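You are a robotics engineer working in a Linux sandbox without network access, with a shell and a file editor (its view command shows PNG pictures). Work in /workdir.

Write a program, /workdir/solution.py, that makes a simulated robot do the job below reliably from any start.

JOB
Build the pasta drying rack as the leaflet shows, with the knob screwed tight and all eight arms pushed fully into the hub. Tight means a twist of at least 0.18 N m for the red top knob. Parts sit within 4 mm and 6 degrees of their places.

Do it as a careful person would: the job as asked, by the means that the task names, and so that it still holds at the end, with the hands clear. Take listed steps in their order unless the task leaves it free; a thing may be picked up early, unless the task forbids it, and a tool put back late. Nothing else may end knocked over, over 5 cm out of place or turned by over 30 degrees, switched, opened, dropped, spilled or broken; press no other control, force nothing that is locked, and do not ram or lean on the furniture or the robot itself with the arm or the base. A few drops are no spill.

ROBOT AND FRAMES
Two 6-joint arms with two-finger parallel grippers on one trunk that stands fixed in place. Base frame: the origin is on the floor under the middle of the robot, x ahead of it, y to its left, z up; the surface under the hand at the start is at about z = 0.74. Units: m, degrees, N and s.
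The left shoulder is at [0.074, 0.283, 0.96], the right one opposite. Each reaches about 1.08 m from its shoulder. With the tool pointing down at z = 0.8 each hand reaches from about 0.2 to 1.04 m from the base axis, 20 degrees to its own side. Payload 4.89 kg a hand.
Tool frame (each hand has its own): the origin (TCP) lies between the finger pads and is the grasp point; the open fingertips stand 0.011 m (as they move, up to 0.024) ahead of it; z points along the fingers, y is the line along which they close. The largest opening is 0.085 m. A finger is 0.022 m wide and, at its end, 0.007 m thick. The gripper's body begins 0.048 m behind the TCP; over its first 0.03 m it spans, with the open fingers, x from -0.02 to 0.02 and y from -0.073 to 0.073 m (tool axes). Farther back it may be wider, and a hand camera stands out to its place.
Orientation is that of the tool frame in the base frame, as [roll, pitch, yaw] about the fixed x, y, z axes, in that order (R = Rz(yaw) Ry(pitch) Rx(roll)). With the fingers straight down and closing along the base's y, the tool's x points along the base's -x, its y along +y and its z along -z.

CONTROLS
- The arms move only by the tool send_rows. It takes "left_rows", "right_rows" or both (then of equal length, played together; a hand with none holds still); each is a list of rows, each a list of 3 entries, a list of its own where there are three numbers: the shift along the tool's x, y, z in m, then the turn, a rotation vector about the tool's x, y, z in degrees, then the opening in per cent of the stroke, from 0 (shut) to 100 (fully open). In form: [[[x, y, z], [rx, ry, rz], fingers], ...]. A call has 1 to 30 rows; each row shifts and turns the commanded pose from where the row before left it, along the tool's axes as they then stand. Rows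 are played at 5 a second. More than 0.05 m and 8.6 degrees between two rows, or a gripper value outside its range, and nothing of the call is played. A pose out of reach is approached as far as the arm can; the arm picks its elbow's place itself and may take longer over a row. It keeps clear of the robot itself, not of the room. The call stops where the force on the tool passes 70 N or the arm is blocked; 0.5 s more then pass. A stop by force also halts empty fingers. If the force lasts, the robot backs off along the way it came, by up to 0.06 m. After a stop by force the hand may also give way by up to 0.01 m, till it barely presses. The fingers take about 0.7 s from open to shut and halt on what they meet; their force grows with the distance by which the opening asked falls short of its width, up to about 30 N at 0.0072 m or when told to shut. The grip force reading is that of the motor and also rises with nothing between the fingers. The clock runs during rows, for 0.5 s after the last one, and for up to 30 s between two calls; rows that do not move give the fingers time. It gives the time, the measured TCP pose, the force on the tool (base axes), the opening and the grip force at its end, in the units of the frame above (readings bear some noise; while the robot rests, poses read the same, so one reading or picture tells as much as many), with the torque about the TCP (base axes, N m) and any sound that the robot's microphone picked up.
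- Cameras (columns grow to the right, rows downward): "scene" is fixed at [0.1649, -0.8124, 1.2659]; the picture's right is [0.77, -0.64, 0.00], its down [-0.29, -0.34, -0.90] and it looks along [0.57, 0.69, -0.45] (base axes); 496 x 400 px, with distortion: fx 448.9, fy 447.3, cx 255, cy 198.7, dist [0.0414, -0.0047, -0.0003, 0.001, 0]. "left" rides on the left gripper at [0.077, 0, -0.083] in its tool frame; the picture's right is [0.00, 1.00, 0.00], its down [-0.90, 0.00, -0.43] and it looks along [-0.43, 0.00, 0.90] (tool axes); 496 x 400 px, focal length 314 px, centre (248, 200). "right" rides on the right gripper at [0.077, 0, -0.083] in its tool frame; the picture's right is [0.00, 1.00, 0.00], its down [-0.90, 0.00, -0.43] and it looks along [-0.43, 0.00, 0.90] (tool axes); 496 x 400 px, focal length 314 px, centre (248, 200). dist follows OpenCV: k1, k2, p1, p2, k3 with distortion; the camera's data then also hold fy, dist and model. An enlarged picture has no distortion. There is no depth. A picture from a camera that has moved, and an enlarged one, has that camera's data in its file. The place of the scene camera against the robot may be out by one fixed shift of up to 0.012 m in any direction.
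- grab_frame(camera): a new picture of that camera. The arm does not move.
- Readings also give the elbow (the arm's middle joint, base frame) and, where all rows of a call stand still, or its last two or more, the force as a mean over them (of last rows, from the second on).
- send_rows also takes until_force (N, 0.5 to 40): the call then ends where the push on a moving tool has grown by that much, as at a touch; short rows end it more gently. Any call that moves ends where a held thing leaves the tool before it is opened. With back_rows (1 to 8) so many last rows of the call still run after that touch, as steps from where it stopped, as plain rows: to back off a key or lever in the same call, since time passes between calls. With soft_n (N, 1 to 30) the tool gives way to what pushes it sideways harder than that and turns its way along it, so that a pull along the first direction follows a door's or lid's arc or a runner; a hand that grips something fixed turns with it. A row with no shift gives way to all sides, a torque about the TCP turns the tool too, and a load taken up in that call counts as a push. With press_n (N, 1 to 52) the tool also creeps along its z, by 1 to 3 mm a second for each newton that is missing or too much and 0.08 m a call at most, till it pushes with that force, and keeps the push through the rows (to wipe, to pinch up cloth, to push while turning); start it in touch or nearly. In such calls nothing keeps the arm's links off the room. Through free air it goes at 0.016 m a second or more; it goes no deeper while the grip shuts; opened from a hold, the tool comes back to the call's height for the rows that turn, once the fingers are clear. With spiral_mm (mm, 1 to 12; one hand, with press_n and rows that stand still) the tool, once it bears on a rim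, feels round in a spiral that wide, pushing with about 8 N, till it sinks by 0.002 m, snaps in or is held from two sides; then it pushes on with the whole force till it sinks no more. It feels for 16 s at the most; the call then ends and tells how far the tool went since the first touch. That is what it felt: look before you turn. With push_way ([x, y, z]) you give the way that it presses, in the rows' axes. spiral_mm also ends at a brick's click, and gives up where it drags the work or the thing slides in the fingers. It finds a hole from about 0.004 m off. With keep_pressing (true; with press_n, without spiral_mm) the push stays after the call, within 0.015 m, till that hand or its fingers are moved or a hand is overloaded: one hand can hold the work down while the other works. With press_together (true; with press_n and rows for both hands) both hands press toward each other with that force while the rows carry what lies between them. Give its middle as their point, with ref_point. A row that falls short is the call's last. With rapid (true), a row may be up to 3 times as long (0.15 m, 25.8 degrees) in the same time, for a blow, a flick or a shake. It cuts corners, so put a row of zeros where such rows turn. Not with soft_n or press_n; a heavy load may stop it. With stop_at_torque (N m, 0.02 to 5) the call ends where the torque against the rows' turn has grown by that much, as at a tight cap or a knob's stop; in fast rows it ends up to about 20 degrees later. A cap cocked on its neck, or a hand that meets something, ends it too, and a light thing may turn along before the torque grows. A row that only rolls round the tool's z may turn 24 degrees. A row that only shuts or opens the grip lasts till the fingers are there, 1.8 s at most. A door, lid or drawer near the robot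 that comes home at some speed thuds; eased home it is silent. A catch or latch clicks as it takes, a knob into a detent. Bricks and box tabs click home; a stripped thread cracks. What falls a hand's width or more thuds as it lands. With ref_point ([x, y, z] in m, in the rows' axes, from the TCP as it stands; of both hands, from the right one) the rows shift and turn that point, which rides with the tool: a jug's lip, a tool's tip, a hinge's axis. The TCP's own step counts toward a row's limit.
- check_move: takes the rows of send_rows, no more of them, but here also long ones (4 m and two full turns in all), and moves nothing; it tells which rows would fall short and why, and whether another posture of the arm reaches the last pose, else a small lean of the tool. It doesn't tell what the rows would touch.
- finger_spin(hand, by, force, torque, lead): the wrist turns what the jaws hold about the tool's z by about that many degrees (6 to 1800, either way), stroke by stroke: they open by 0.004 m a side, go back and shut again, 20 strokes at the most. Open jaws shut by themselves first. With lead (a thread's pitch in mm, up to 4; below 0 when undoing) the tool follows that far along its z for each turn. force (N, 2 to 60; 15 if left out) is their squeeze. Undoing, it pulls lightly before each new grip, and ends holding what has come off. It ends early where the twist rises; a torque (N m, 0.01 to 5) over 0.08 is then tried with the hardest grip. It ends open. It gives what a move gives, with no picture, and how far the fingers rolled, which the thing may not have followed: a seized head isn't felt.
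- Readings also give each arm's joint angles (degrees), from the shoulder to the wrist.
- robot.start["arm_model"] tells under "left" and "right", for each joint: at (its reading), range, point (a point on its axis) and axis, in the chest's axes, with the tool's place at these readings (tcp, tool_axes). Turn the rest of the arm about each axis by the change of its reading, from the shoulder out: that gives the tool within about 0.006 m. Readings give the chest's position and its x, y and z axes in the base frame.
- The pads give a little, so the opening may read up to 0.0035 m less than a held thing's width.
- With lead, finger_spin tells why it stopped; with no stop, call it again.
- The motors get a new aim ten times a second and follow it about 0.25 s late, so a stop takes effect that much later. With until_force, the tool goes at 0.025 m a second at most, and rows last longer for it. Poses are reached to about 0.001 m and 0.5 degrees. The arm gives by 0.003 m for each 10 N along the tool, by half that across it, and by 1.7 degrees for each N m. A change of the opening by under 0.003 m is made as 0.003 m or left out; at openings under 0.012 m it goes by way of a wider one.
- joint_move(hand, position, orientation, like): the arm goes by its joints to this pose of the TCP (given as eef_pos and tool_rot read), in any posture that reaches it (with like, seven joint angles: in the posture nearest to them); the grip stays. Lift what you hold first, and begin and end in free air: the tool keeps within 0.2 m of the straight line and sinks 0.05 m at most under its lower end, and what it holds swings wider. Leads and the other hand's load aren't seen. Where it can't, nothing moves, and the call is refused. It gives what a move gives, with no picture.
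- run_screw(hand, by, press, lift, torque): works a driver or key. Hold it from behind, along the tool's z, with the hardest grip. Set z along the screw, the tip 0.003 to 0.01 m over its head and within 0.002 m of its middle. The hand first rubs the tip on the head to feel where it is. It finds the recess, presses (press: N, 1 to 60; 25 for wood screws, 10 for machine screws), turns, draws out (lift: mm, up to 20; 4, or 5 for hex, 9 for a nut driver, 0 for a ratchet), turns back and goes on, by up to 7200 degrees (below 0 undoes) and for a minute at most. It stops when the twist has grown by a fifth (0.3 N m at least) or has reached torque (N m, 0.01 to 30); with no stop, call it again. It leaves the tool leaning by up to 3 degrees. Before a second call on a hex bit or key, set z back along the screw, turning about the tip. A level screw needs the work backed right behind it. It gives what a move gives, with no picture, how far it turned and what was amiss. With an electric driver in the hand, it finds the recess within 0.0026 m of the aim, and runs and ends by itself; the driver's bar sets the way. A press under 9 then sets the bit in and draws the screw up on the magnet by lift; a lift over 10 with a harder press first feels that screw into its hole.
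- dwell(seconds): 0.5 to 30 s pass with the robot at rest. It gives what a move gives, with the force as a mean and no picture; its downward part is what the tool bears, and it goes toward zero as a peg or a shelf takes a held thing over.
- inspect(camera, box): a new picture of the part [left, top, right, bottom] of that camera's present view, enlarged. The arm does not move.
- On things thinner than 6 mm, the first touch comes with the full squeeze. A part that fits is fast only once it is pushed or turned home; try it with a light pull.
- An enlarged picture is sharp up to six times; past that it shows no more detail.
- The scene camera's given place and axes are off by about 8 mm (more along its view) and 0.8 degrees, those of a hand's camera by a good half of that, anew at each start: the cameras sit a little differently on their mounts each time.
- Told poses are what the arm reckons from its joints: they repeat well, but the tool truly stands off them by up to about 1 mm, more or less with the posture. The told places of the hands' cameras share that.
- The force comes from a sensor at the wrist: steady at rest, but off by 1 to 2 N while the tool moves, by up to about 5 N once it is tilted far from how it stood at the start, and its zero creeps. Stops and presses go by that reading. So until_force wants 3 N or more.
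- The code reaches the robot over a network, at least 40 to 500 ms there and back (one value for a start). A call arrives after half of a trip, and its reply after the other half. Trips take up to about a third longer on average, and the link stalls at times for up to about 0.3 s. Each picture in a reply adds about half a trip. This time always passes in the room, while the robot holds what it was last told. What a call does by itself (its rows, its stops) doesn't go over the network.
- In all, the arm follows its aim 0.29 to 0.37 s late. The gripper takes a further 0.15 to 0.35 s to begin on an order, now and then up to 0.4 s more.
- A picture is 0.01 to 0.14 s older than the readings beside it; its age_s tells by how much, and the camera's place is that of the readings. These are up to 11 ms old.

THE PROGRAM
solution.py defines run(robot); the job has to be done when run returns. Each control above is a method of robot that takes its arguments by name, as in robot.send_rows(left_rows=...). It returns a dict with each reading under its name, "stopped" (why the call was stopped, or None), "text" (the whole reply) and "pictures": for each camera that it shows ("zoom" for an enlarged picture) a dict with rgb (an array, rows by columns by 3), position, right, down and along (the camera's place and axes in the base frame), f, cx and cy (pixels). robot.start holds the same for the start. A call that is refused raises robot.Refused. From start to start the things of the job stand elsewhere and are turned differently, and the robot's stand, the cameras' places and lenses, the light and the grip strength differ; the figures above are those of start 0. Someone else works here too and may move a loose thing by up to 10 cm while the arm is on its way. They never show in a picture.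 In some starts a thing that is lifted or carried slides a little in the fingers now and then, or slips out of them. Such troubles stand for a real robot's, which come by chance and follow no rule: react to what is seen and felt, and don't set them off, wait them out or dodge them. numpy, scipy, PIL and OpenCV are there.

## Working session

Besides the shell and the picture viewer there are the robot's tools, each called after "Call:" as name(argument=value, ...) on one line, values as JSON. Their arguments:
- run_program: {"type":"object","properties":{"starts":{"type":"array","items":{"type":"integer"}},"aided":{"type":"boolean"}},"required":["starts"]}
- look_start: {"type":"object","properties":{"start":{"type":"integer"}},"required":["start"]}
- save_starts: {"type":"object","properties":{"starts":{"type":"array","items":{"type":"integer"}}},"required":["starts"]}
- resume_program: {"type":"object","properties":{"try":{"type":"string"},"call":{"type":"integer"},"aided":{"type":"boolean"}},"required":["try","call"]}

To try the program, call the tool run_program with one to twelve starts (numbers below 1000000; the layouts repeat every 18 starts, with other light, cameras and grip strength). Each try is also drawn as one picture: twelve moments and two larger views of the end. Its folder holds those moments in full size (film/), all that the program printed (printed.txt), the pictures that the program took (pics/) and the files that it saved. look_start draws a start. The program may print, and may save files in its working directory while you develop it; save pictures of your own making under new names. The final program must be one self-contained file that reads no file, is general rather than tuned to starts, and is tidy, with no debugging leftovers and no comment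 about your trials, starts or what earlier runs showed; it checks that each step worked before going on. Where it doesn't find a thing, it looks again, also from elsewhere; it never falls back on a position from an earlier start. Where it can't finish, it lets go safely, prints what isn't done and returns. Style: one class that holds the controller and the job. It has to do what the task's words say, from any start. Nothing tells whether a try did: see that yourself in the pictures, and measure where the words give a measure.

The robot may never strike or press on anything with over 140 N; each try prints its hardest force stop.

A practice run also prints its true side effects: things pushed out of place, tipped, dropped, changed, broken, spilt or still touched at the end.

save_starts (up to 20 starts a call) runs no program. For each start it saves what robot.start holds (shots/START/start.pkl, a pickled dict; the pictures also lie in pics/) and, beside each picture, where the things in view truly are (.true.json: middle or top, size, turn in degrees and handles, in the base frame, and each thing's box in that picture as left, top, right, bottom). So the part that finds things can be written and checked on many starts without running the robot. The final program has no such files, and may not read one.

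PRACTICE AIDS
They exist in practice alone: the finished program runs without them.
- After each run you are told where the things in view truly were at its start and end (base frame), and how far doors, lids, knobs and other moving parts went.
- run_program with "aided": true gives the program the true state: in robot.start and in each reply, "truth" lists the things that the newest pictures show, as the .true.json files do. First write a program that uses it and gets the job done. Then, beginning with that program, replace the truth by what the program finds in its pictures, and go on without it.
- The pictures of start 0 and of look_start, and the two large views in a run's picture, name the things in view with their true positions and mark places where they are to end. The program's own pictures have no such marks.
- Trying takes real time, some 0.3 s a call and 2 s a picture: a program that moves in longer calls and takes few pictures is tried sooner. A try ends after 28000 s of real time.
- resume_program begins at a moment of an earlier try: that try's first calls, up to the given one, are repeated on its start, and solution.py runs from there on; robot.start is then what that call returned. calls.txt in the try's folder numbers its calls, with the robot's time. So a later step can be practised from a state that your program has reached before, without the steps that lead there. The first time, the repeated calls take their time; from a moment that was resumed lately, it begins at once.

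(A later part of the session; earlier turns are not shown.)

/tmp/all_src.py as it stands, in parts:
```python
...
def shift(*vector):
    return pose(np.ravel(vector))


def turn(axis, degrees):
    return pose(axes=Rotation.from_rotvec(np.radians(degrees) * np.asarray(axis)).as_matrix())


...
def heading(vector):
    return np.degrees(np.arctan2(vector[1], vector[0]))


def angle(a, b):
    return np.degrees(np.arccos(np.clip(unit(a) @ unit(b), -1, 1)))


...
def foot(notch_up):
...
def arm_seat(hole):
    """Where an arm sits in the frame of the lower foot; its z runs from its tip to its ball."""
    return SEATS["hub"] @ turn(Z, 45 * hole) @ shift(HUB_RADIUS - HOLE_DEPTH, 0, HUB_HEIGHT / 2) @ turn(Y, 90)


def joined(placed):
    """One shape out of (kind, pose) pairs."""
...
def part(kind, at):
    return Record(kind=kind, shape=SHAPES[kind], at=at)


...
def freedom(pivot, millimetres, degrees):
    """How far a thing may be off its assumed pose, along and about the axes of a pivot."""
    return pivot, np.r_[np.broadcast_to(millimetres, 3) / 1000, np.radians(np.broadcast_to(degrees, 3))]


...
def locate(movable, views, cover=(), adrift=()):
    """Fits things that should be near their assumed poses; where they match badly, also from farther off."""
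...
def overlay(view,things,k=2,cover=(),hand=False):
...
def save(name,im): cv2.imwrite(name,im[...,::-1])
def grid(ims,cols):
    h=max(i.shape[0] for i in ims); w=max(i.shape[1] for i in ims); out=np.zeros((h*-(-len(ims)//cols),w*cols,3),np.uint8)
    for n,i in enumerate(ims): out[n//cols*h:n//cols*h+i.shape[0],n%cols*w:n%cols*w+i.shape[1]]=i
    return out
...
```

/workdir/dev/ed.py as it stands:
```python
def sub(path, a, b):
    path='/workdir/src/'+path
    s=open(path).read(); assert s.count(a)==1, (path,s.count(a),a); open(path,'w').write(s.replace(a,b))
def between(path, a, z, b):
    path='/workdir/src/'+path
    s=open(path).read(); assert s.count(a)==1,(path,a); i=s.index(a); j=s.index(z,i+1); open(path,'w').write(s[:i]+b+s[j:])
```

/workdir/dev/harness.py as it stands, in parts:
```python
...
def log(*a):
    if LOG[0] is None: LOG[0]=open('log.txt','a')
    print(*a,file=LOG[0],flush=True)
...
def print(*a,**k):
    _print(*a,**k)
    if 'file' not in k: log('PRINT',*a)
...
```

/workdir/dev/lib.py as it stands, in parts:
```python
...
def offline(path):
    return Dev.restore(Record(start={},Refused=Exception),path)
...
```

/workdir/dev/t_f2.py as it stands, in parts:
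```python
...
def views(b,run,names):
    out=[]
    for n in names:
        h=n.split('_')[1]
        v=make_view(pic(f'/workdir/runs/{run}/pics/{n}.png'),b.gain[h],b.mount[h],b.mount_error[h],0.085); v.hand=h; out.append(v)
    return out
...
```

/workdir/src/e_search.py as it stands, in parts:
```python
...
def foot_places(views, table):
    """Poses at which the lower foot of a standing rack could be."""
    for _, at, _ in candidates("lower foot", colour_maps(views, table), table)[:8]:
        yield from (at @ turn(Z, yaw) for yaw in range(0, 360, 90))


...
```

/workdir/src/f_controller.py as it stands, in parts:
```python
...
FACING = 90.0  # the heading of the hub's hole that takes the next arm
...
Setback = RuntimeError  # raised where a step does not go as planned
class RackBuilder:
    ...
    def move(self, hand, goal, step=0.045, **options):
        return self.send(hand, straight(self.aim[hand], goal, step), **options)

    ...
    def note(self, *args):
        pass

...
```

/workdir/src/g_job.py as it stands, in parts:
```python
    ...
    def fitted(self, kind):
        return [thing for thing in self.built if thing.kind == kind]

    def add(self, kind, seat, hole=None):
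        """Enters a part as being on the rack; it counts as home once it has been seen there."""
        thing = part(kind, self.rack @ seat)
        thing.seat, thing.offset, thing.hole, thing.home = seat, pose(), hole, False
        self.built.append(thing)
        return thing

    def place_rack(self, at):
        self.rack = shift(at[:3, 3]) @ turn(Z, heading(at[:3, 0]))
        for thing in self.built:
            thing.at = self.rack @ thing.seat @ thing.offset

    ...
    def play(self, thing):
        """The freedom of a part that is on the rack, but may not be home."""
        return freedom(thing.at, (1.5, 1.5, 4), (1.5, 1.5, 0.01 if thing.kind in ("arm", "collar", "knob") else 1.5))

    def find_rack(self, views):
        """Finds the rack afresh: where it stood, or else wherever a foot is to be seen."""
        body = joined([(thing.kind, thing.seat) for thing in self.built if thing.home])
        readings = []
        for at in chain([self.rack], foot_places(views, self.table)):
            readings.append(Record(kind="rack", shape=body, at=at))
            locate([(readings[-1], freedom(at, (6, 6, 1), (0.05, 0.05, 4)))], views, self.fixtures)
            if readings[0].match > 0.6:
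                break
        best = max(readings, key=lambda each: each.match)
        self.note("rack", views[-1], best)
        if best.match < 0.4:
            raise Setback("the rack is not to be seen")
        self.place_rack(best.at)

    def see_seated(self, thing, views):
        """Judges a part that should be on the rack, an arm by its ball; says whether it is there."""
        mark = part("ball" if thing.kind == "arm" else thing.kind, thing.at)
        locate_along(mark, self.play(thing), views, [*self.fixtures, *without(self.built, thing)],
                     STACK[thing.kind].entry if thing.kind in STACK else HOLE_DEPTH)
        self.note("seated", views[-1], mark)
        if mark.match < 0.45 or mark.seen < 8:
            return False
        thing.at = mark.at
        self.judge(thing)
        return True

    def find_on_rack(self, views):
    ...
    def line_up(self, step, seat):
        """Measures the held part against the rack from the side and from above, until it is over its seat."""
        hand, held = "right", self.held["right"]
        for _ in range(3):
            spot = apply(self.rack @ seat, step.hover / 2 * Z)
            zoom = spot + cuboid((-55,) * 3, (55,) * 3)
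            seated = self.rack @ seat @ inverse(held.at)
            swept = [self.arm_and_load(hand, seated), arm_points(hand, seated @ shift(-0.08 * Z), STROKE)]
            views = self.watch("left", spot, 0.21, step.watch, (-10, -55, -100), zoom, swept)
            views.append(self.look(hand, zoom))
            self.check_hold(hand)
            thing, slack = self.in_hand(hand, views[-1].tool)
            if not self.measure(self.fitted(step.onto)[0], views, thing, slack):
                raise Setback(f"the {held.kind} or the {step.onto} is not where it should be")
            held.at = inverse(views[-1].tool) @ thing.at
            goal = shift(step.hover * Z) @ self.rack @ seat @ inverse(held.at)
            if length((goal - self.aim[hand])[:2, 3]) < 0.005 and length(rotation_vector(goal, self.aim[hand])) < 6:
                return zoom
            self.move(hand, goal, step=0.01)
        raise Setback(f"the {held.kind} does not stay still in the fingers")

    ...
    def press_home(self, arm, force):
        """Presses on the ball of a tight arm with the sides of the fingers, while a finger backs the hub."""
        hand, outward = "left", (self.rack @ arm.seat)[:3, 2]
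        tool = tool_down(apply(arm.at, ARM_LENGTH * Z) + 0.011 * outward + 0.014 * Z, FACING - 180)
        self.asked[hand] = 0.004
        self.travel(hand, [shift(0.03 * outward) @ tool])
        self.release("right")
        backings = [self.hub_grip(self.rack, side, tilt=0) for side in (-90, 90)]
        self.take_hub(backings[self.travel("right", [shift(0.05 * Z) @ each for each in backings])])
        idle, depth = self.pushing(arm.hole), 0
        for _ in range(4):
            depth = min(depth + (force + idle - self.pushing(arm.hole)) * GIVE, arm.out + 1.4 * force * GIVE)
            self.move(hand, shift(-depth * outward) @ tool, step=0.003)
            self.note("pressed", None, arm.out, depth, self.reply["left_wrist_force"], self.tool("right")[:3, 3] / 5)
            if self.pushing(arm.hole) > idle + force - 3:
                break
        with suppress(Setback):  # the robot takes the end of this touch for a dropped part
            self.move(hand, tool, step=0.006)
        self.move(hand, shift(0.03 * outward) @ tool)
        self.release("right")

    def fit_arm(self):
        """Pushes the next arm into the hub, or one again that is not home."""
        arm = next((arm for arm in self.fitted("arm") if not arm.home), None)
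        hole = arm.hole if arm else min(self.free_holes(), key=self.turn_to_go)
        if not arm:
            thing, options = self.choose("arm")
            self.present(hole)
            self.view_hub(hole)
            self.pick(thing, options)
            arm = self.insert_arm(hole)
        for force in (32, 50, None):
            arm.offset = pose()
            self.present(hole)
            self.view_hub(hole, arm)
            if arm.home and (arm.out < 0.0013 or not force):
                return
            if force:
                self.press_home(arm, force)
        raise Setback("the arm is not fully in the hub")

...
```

View /workdir/m.png

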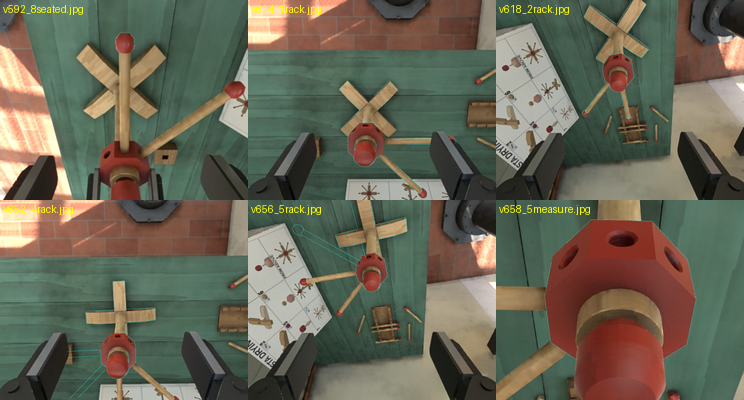

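```bash
cd /workdir && cat dev/lib.py dev/t_f2.py dev/ed.py; ls runs/047_start70/*.pkl; ls runs/047_start70/pics | tail -90 | head -60 | tr '\n' ' '
```

```text
import glob
open('/tmp/all_src.py','w').write(''.join(open(f).read() for f in sorted(glob.glob('/workdir/src/*.py'))+['/workdir/dev/tools.py','/workdir/dev/harness.py']))
exec(compile(open('/tmp/all_src.py').read(),'/tmp/all_src.py','exec'),globals())
def offline(path):
    return Dev.restore(Record(start={},Refused=Exception),path)
import json
def pic(path):
    d=json.load(open(path.replace('.png','.json'))); d['rgb']=cv2.imread(path)[...,::-1]; return d
def view_of(b,path,hand,opening=0.085):
    v=old_view(pic(path),b.gain[hand],b.mount_error[hand],opening); v.hand=hand; return v
def old_view(p,gain,me,opening): return make_view(p,gain,MOUNT,me,opening)
import sys,time,glob,re; sys.path.insert(0,'/workdir/dev')
from lib import *
def views(b,run,names):
    out=[]
    for n in names:
        h=n.split('_')[1]
        v=make_view(pic(f'/workdir/runs/{run}/pics/{n}.png'),b.gain[h],b.mount[h],b.mount_error[h],0.085); v.hand=h; out.append(v)
    return out
CASES={52:('036_start52',504,['557_left','559_left','563_right','565_right','567_right','569_right'],[]),
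 59:('036_start59',486,['654_left','656_left','659_right','661_right','663_right','665_right'],['668_left','670_left','672_left','674_left','677_right','679_right','681_right','683_right']),
 61:('036_start61',519,['726_left','728_left','731_right','733_right','735_right','737_right'],['740_left','742_left','744_left','747_left','750_right','752_right','754_right','756_right'])}
if __name__=='__main__':
  ims=[]
  for s,(run,ck,a,more) in CASES.items():
    b=offline(f'/workdir/runs/{run}/ck_{ck}.pkl')
    V=views(b,run,a+more)
    print(s,'table',b.table.height,[(t.kind,middle(t).round(3),round(heading(t.at[:3,0]),1),round(getattr(t,'match',0),2)) for t in b.fixtures if t.kind!='leaflet'],[(t.kind,middle(t).round(3),t.at[:3,2].round(2)) for t in b.loose])
    for v in [x for x in V if x.hand=='left'][:6]:
        ims.append(overlay(v,[t for t in b.fixtures if t.kind!='leaflet']+b.loose,1))
  save('m.png',grid(ims,4))
def sub(path, a, b):
    path='/workdir/src/'+path
    s=open(path).read(); assert s.count(a)==1, (path,s.count(a),a); open(path,'w').write(s.replace(a,b))
def between(path, a, z, b):
    path='/workdir/src/'+path
    s=open(path).read(); assert s.count(a)==1,(path,a); i=s.index(a); j=s.index(z,i+1); open(path,'w').write(s[:i]+b+s[j:])
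runs/047_start70/ck_124.pkl
runs/047_start70/ck_146.pkl
runs/047_start70/ck_322.pkl
runs/047_start70/ck_344.pkl
runs/047_start70/ck_368.pkl
runs/047_start70/ck_405.pkl
runs/047_start70/ck_424.pkl
runs/047_start70/ck_538.pkl
runs/047_start70/ck_687.pkl
runs/047_start70/ck_717.pkl
runs/047_start70/ck_790.pkl
runs/047_start70/ck_851.pkl
runs/047_start70/ck_858.pkl
runs/047_start70/ck_919.pkl
runs/047_start70/ck_stock.pkl
825_zoom.json 825_zoom.png 828_zoom.json 828_zoom.png 832_left.json 832_left.png 835_zoom.json 835_zoom.png 842_left.json 842_left.png 846_zoom.json 846_zoom.png 853_zoom.json 853_zoom.png 855_zoom.json 855_zoom.png 864_left.json 864_left.png 866_left.json 866_left.png 870_right.json 870_right.png 872_right.json 872_right.png 874_right.json 874_right.png 876_right.json 876_right.png 878_zoom.json 878_zoom.png 884_zoom.json 884_zoom.png 886_zoom.json 886_zoom.png 889_zoom.json 889_zoom.png 894_left.json 894_left.png 897_zoom.json 897_zoom.png 904_left.json 904_left.png 908_zoom.json 908_zoom.png 914_right.json 914_right.png 916_right.json 916_right.png 918_zoom.json 918_zoom.png 929_zoom.json 929_zoom.png 935_left.json 935_left.png 937_left.json 937_left.png 940_right.json 940_right.png 942_right.json 942_right.png 
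```

```bash
cd /workdir && ls runs/047_start70/pics | grep png | grep -E "^(6[0-9][0-9]|7[0-2][0-9])" | tr '\n' ' '
```

```text
600_zoom.png 604_left.png 607_zoom.png 614_left.png 619_zoom.png 637_zoom.png 643_zoom.png 659_left.png 661_left.png 664_right.png 666_right.png 668_right.png 670_right.png 672_zoom.png 683_zoom.png 685_zoom.png 689_zoom.png 698_left.png 700_left.png 703_right.png 705_right.png 707_right.png 709_right.png 711_zoom.png 717_zoom.png 719_zoom.png 723_zoom.png 727_left.png 
```

```bash
cd /workdir && cat > dev/t_r70.py <<'EOF'
import sys; sys.path.insert(0,'/workdir/dev')
from t_f2 import *
run='047_start70'
b=offline(f'/workdir/runs/{run}/ck_538.pkl')
b.saving=False; b.note=lambda *a: None
a=b.fitted('arm')[0]; print(a.hole, heading((b.rack@a.seat)[:3,2]), b.rack[:3,3])
t=b.add('arm',arm_seat((a.hole+1)%8),(a.hole+1)%8); t.home=True
h=heading((b.rack@a.seat)[:3,2])
b.place_rack(shift(0.713,-0.207,b.rack[2,3])@turn(Z,heading(b.rack[:3,0])-h))
V=views(b,run,['698_left','700_left','703_right','705_right'])
body=joined([(t.kind,t.seat) for t in b.built])
ims=[]
for yaw in (0,-90,90,180):
    at=b.rack@turn(Z,yaw)
    r=Record(kind='rack',shape=body,at=at); t0=time.time()
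    locate([(r,freedom(at,(6,6,1),(0.05,0.05,4)))],V,b.fixtures)
    print(yaw,round(r.match,2),r.seen,r.at[:3,3].round(4),heading(r.at[:3,0]),time.time()-t0)
    if yaw==0: ims=[overlay(v,[r],1) for v in V]
save('m.png',grid(ims,2))
EOF
python3 dev/t_r70.py
```

```text
0 90.21445431421492 [ 0.71001505 -0.15998769  0.73988043]
0 0.59 697 [ 0.713  -0.2014  0.7415] 2.1281455769625026 0.30997252464294434
-90 0.8 725 [ 0.7132 -0.2001  0.7395] -87.62692403049725 0.33183884620666504
90 0.62 806 [ 0.7132 -0.2003  0.7398] 92.30775416992721 0.3274853229522705
180 0.57 759 [ 0.7133 -0.2     0.7394] -177.6465115851716 0.3054356575012207
```

View /workdir/m.png

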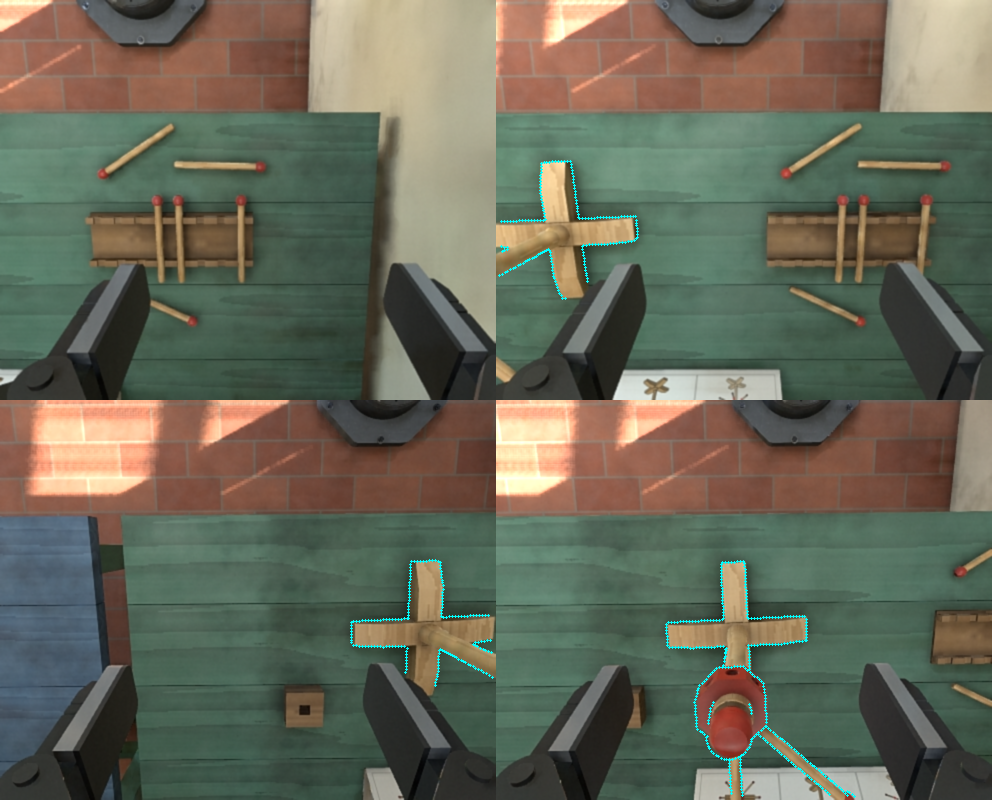

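```bash
cd /workdir && python3 - <<'EOF'
import glob,re
for f in sorted(glob.glob('runs/0[2-4]*/log.txt')):
    L=open(f).read().split('\n'); out=[]; cur=None; last_push=None
    for l in L:
        m=re.match(r'  \[(\d+)\] (\w+) (.*)',l)
        if not m: 
            if l.startswith('PRINT Set') and cur: cur+=' SETBACK'; out.append(cur); cur=None
            continue
        n,k,r=m.groups()
        if k=='pushed': last_push=r.split('[')[-1].strip('] ').split()[1]
        if k=='pressed':
            F=r.split('[')[1].strip('] ').split()[1]
            if cur is None: cur=f'[{n}] push{last_push} out{r.split()[0]} F'
            cur+=' '+F
        if k=='judge' and cur: out.append(cur+' -> '+r.split()[-1]); cur=None
    if out: print(f.split('/')[1],' | '.join(out))
EOF
```

```text
024_start43 [569] push21. out3.8 F 20.1 SETBACK
031_start47 [589] push24.9 out7.4 F 30.6 -> 6.0 | [595] push24.9 out6.1 F 22.4 SETBACK
031_start48 [306] push17.1 out12.3 F 23.4 -> 10.0 | [312] push17.1 out10.0 F 19. SETBACK | [339] push17.1 out7.3 F 24.1 -> 3.4 | [345] push17.1 out3.6 F 22.9 SETBACK
033_start48 [298] push16.8 out14.0 F 14. 23.6 29.3 34. -> 0.9 | [381] push17.8 out14.0 F 10.2 25.2 32. 33.4 -> 0.8
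036_start47 [277] push18.1 out1.4 F 30.2 -> 0.4 | [447] push19.7 out12.5 F 17.3 30.3 -> 2.5 | [468] push19.7 out2.5 F 41.9 47.6 -> 0.7
036_start53 [406] push14.4 out1.5 F 27.8 30.5 SETBACK
036_start55 [438] push18.5 out12.8 F 21.6 25.5 27. 29.4 -> 0.8
036_start56 [305] push15. out3.7 F 23.8 31.8 -> 0.7
036_start59 [322] push20.9 out9.5 F 13.7 29.2 -> 0.8
036_start61 [319] push18. out10.6 F 15.3 27.9 30.7 -> 0.5
047_start62 [428] push21.3 out12.8 F 16.3 25.8 30.3 -> 0.8
047_start63 [327] push21.6 out13.0 F 15.8 27.9 31.5 -> 2.0 | [349] push21.6 out2.0 F 42. 47.5 -> 0.6 | [553] push21.5 out12.4 F 17. 29.1 32.4 -> 0.6 | [605] push21. out2.2 F 28.3 30.7 -> 0.0
047_start65 [549] push17.4 out4.3 F 22.6 30.5 -> 0.9
047_start68 [346] push18.9 out5.1 F 21.4 29.8 -> 0.6 | [518] push17.3 out12.9 F 13.6 26.6 29.6 -> 1.6 | [540] push17.3 out1.6 F 41.9 47.4 SETBACK
047_start70 [524] push19.1 out2.8 F 22.6 31.4 -> 0.4 | [576] push18.4 out13.2 F 23.6 20.1 28.6 31.2 -> 2.0 | [599] push18.4 out2.0 F 37. SETBACK | [956] push17.7 out6.0 F 19.3 27.4 30.7 SETBACK
047_start71 [243] push14.7 out4.4 F 20.8 31.7 -> 0.9 | [354] push17.2 out1.8 F 28.8 -> 0.4
```

```bash
cd /workdir && grep -n -A8 "\[539\] \|\[540\] pressed" runs/047_start68/log.txt | cut -c1-200 | head -30; echo; grep -n -B3 -A12 "\[956\] pressed" runs/047_start70/log.txt | cut -c1-200; echo;  grep -n -B9 -A6 "\[468\] pressed" runs/036_start47/log.txt | cut -c1-200
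```

```text
784:    [539] t=1162.2 R1 [ 739 -117 1009] F [0 0 0] o=57.9  
785-    [540] t=1167.2 L21 [743  32 995] F [-1 42  0] o=0.0  
786:  [540] pressed  1.6 30.0 [-0.6 41.9  0.1] [ 0.1 -0.   0.2]
787-    [541] t=1168.4 L2 [743  29 994] F [ 0 47  0] o=0.0  
788-  [541] pressed  1.6 34.3 [ 0.  47.4 -0.2] [ 0.1 -0.   0.2]
789-    [542] t=1170.4 L6 [739  45 995] F [-1 -1 -1] o=0.0  
790-    [543] t=1171.8 L1 [739  68 995] F [-1 -1  0] o=4.0  stopped in row 1 (left hand): the held thing left the tool; the commanded pose is now the measured one
791-PRINT Setback: the left hand has lost what it held.
792-  FREE HANDS
793-    [544] t=1173.2 R1 [ 739 -119 1010] F [0 0 0] o=78.4  
794-    [545] t=1174.4 R2 [ 739 -118 1080] F [ 0  0 -1] o=78.4  

1441-    [954] t=1975.1 R4 [ 717 -204 1010] F [-1 -1  0] o=78.4 {'until_force': 6} 
1442-    [955] t=1977.0 R1 [ 717 -204 1010] F [-1 -1  0] o=58.0  
1443-    [956] t=1981.2 L17 [715 -46 990] F [ 0 19  0] o=2.8  
1444:  [956] pressed  6.0 19.2 [ 0.  19.3  0.5] [ 0.1 -0.   0.2]
1445-    [957] t=1982.5 L3 [716 -50 989] F [-1 27  2] o=2.8  
1446-  [957] pressed  6.0 26.7 [-0.6 27.4  1.6] [ 0.1 -0.   0.2]
1447-    [958] t=1983.4 L1 [716 -52 989] F [ 0 31  1] o=2.8  
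1448-  [958] pressed  6.0 29.3 [-0.4 30.7  0.8] [ 0.1 -0.   0.2]
1449-    [959] t=1985.1 L5 [714 -33 990] F [ 0 -1  0] o=3.1  
1450-    [960] t=1986.0 L1 [714  -3 990] F [0 0 0] o=3.1  
1451-    [961] t=1987.3 R1 [ 717 -204 1011] F [0 0 0] o=78.4  
1452-    [962] t=1988.4 R2 [ 716 -204 1080] F [ 0  0 -1] o=78.4  
1453-    [963] t=1992.1 L15 [ 420  361 1099] F [0 0 0] o=3.1  
1454-    [964] t=1995.7 R14 [ 716 -211 1079] F [ 0  0 -1] o=81.5  
1455-    look right [-0.8 -0.1 -0.1] [ 0.1   0.02 -0.05]
1456-  [965] measure right hub:0.33/209 err[-1.1  7.8 -1.1]

676-  [461] seated left ball:1.00/45
677-  [461] judge  arm:0.00/0 err[-1.  -0.9 -1. ] 2.5
678-    [462] t=1089.2 L4 [663  50 991] F [-1  0 -1] o=4.4  
679-    [463] t=1091.1 R1 [ 667 -153 1005] F [0 0 0] o=78.4  
680-    [464] t=1092.5 R2 [ 667 -180 1070] F [0 0 0] o=78.4  
681-    [465] t=1096.3 R14 [ 667 -146 1058] F [0 0 0] o=78.4  
682-    [466] t=1099.3 R2 [ 667 -146 1008] F [0 0 0] o=78.4 {'until_force': 6} 
683-    [467] t=1101.7 R1 [ 667 -146 1008] F [0 0 0] o=58.0  
684-    [468] t=1106.9 L21 [666   3 989] F [-1 42 -1] o=0.0  
685:  [468] pressed  2.5 30.0 [-1.4 41.9 -1. ] [ 0.1 -0.   0.2]
686-    [469] t=1108.3 L2 [667   1 990] F [-1 48 -2] o=0.0  
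687-  [469] pressed  2.5 34.9 [-0.9 47.6 -1.6] [ 0.1 -0.   0.2]
688-    [470] t=1111.2 L6 [664  19 991] F [-1  0 -1] o=4.0  stopped in row 6 (left hand): the held thing left the tool; the commanded pose is now the measured one
689-    [471] t=1112.4 L1 [663  50 991] F [ 0  0 -1] o=4.0  
690-    [472] t=1114.0 R1 [ 667 -147 1009] F [0 0 0] o=78.4  
691-    [473] t=1115.4 R2 [ 667 -146 1079] F [ 0  0 -1] o=78.4  
```

```bash
cd /workdir && ls runs/047_start70 | grep -v "^v\|^ck" ; grep -E "^ *(59[6-9]|60[0-2])\b" runs/047_start70/calls.txt | cut -c1-300; grep -E "^ *(64[0-9]|65[0-3])\b" runs/047_start70/calls.txt | cut -c1-200
```

```text
calls.txt
film
film.png
log.txt
pics
printed.txt
solution.py
596 1308.1 s send_rows
597 1310.8 s send_rows
598 1313.0 s send_rows
599 1317.8 s send_rows
600 1319.7 s send_rows
601 1321.9 s send_rows
602 1323.0 s send_rows
640 1402.8 s send_rows
641 1404.1 s send_rows
642 1405.2 s send_rows
643 1408.6 s send_rows
644 1413.4 s send_rows
645 1413.5 s grab_frame
646 1415.8 s send_rows
647 1415.9 s grab_frame
648 1419.1 s send_rows
649 1421.3 s send_rows
650 1421.3 s grab_frame
651 1423.7 s send_rows
652 1423.8 s grab_frame
653 1436.2 s send_rows
```

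```bash
cd /workdir && cat > /tmp/x.py <<'EOF'
import numpy as np
from scipy.spatial.transform import Rotation
def run(robot):
    r=robot.start
    R=Rotation.from_euler('xyz',r['left_tool_rot'],degrees=True).as_matrix()
    d=R.T@np.array([0,-1.,0]); tot=-0.03
    def go(m,step=0.003):
        n=max(1,int(np.ceil(abs(m)/step)))
        return robot.send_rows(left_rows=[[(d*m/n).tolist(),[0,0,0],4.7]]*n)
    for m in (0.045,0.004,0.003,0.002,0.002,0.002,0.002,0.002,0.002,0.002,0.002):
        r=go(m); tot+=m
        print(round(tot*1000),(np.array(r['left_eef_pos'])*1000).round(),np.round(r['left_wrist_force']),'R',(np.array(r['right_eef_pos'])*1000).round(),r['right_tool_rot'],r['right_opening'],r['right_gripper_force'],r['stopped'])
        if r['stopped']: break
    robot.grab_frame(camera='scene')
EOF
cp /tmp/x.py solution.py
```

```text
(no output)
```

Call:
resume_program(try="047_start70", call=598, aided=true)

```text
start 70: the program ran to its end; ended at 1326 s after 11 calls; force stops 0; side effects: pr hub is still touched; pr arm is still touched; picture: runs/050_start70/film.png
truly, at the start (base frame, m): lower rack foot middle [0.778, -0.026, 0.754], turned -97.0 degrees; upper rack foot middle [0.771, -0.203, 0.754], turned -73.0 degrees; turned rack post middle [0.69, -0.43, 0.757], turned 177.0 degrees; red rack hub middle [0.629, -0.365, 0.754], turned -101.0 degrees; wooden collar middle [0.586, -0.064, 0.746], turned 170.0 degrees; drying arm middle [0.725, 0.362, 0.761], turned 180.0 degrees; drying arm middle [0.71, 0.428, 0.746], turned 4.0 degrees; drying arm middle [0.591, 0.191, 0.746], turned -56.0 degrees; drying arm middle [0.725, 0.266, 0.761], turned 180.0 degrees; drying arm middle [0.725, 0.234, 0.761], turned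 180.0 degrees; drying arm middle [0.603, 0.083, 0.746], turned -20.0 degrees; drying arm middle [0.687, -0.056, 0.746], turned 69.0 degrees; drying arm middle [0.866, 0.068, 0.746], turned -78.0 degrees; red top knob middle [0.625, -0.452, 0.755], turned 45.0 degrees
truly, at the end (base frame, m): lower rack foot middle [0.714, -0.197, 0.754], turned -135.0 degrees; upper rack foot middle [0.714, -0.196, 0.754], turned -136.0 degrees; turned rack post middle [0.715, -0.187, 0.882], turned 135.0 degrees; red rack hub middle [0.716, -0.18, 0.983], turned -45.0 degrees; wooden collar middle [0.716, -0.178, 1.002], turned -148.0 degrees; drying arm middle [0.725, 0.362, 0.761], turned 180.0 degrees; drying arm middle [0.844, 0.222, 0.746], turned 64.0 degrees; drying arm middle [0.591, 0.191, 0.746], turned -56.0 degrees; drying arm middle [0.725, 0.266, 0.761], turned 180.0 degrees; drying arm middle [0.725, 0.234, 0.761], turned 180.0 degrees; drying arm middle [0.775, -0.121, 0.977], turned 45.0 degrees; drying arm middle [0.611, 0.329, 0.746], turned 88.0 degrees; drying arm middle [0.716, -0.097, 0.976], turned 90.0 degrees; red top knob middle [0.716, -0.177, 1.024], turned 99.0 degrees; leaflet middle [1.063, -0.066, 0.873], turned -90.0 degrees
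15 [711.  -7. 996.] [-0. 18.  0.] R [ 715. -169. 1010.] [-179.7, 0.2, 179.8] 0.0585 21.1 None
19 [711.  -9. 995.] [-0. 24. -0.] R [ 715. -170. 1009.] [-179.3, 0.2, 179.8] 0.058 20.7 None
22 [712. -10. 995.] [-0. 28.  0.] R [ 715. -172. 1010.] [-179.1, 0.2, 179.8] 0.058 20.9 None
24 [712. -12. 995.] [-1. 30.  0.] R [ 715. -173. 1010.] [-179.0, 0.2, 179.7] 0.058 21.1 None
26 [712. -13. 996.] [ 0. 33. -0.] R [ 715. -174. 1010.] [-178.8, 0.2, 179.7] 0.058 20.8 None
28 [712. -14. 995.] [-0. 35.  0.] R [ 716. -174. 1010.] [-178.6, 0.2, 179.7] 0.058 21.0 None
30 [712. -15. 995.] [-0. 37.  0.] R [ 716. -175. 1010.] [-178.5, 0.2, 179.7] 0.058 20.6 None
32 [713. -16. 995.] [-1. 40. -0.] R [ 715. -176. 1009.] [-178.3, 0.2, 179.6] 0.058 21.0 None
34 [713. -17. 995.] [-0. 43.  0.] R [ 716. -177. 1009.] [-178.2, 0.2, 179.6] 0.0577 20.9 None
36 [713. -18. 995.] [-1.  2.  0.] R [ 716. -179. 1009.] [-178.0, 0.3, 179.6] 0.058 20.8 stopped in row 1 (right hand): the held thing left the tool; the commanded pose is now the measured one
```

```bash
cd /workdir && cp -r src src_047 && python3 - <<'EOF'
exec(open('dev/ed.py').read())
between('g_job.py','    def find_rack(self, views):','    def see_seated(','''    def find_rack(self, views):
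        """Finds the rack afresh: where it stood, or else wherever a foot is to be seen.

        Its body looks the same after a quarter turn, so the arms tell which way round it stands.
        """
        body = joined([(thing.kind, thing.seat) for thing in self.built if thing.home and thing.kind != "arm"])
        readings = []
        for at in chain([self.rack], foot_places(views, self.table)):
            readings.append(Record(kind="rack", shape=body, at=at))
            locate([(readings[-1], freedom(at, (6, 6, 1), (0.05, 0.05, 4)))], views, self.fixtures)
            if readings[0].match > 0.6:
                break
        best = max(readings, key=lambda each: each.match)
        self.note("rack", views[-1], best)
        if best.match < 0.4:
            raise Setback("the rack is not to be seen")

        def likeness(at):
            balls = [part("ball", at @ arm.seat) for arm in self.fitted("arm")]
            for ball in balls:
                locate([(ball, self.play(ball))], views, [best])
            return sum(ball.match > 0.45 for ball in balls) - angle(at[:3, 0], self.rack[:3, 0]) / 360

        quarter = 90 if any(foot.home for foot in self.fitted("upper foot")) else 180
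        self.place_rack(max((best.at @ turn(Z, yaw) for yaw in range(0, 360, quarter)), key=likeness))

''')
sub('g_job.py','+ 0.011 * outward + 0.014 * Z, FACING - 180)','+ 0.011 * outward + 0.005 * Z, FACING - 180)')
sub('g_job.py','''        with suppress(Setback):  # the robot takes the end of this touch for a dropped part
            self.move(hand, tool, step=0.006)
        self.move(hand, shift(0.03 * outward) @ tool)
''','''        for _ in range(3):
            with suppress(Setback):  # the robot may take the end of this touch for a dropped part
                self.move(hand, shift(0.03 * outward) @ tool, step=0.006)
                break
''')
sub('g_job.py','for force in (32, 50, None):','for force in (33, 41, 48, None):')
EOF
cat > dev/t_r70.py <<'EOF'
import sys; sys.path.insert(0,'/workdir/dev')
from t_f2 import *
run='047_start70'
for dx,dyaw in ((0,0),(0.05,0),(0.05,70),(0,100),(0,180)):
    b=offline(f'/workdir/runs/{run}/ck_538.pkl')
    b.saving=False; b.note=lambda *a: None
    a=b.fitted('arm')[0]
    t=b.add('arm',arm_seat((a.hole+1)%8),(a.hole+1)%8); t.home=True
    h=heading((b.rack@a.seat)[:3,2])
    b.place_rack(shift(0.713+dx,-0.207,b.rack[2,3])@turn(Z,heading(b.rack[:3,0])-h+dyaw))
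    V=views(b,run,['698_left','700_left','703_right','705_right']); t0=time.time()
    b.find_rack(V); r1=heading((b.rack@a.seat)[:3,2])
    V+=views(b,run,['707_right','709_right'])
    b.find_rack(V); print(dx,dyaw,round(r1),round(heading((b.rack@a.seat)[:3,2])),b.rack[:3,3].round(4),round(time.time()-t0,1))
EOF
python3 dev/t_r70.py; dev/mk.sh dev/full.py
```

```text
0 0 2 2 [ 0.7133 -0.2002  0.739 ] 1.2
0.05 0 2 2 [ 0.7133 -0.2002  0.739 ] 8.6
0.05 70 92 2 [ 0.7133 -0.2002  0.739 ] 8.5
0 100 92 2 [ 0.7133 -0.2002  0.739 ] 1.1
0 180 -178 2 [ 0.7133 -0.2002  0.739 ] 1.2
2123 solution.py
```

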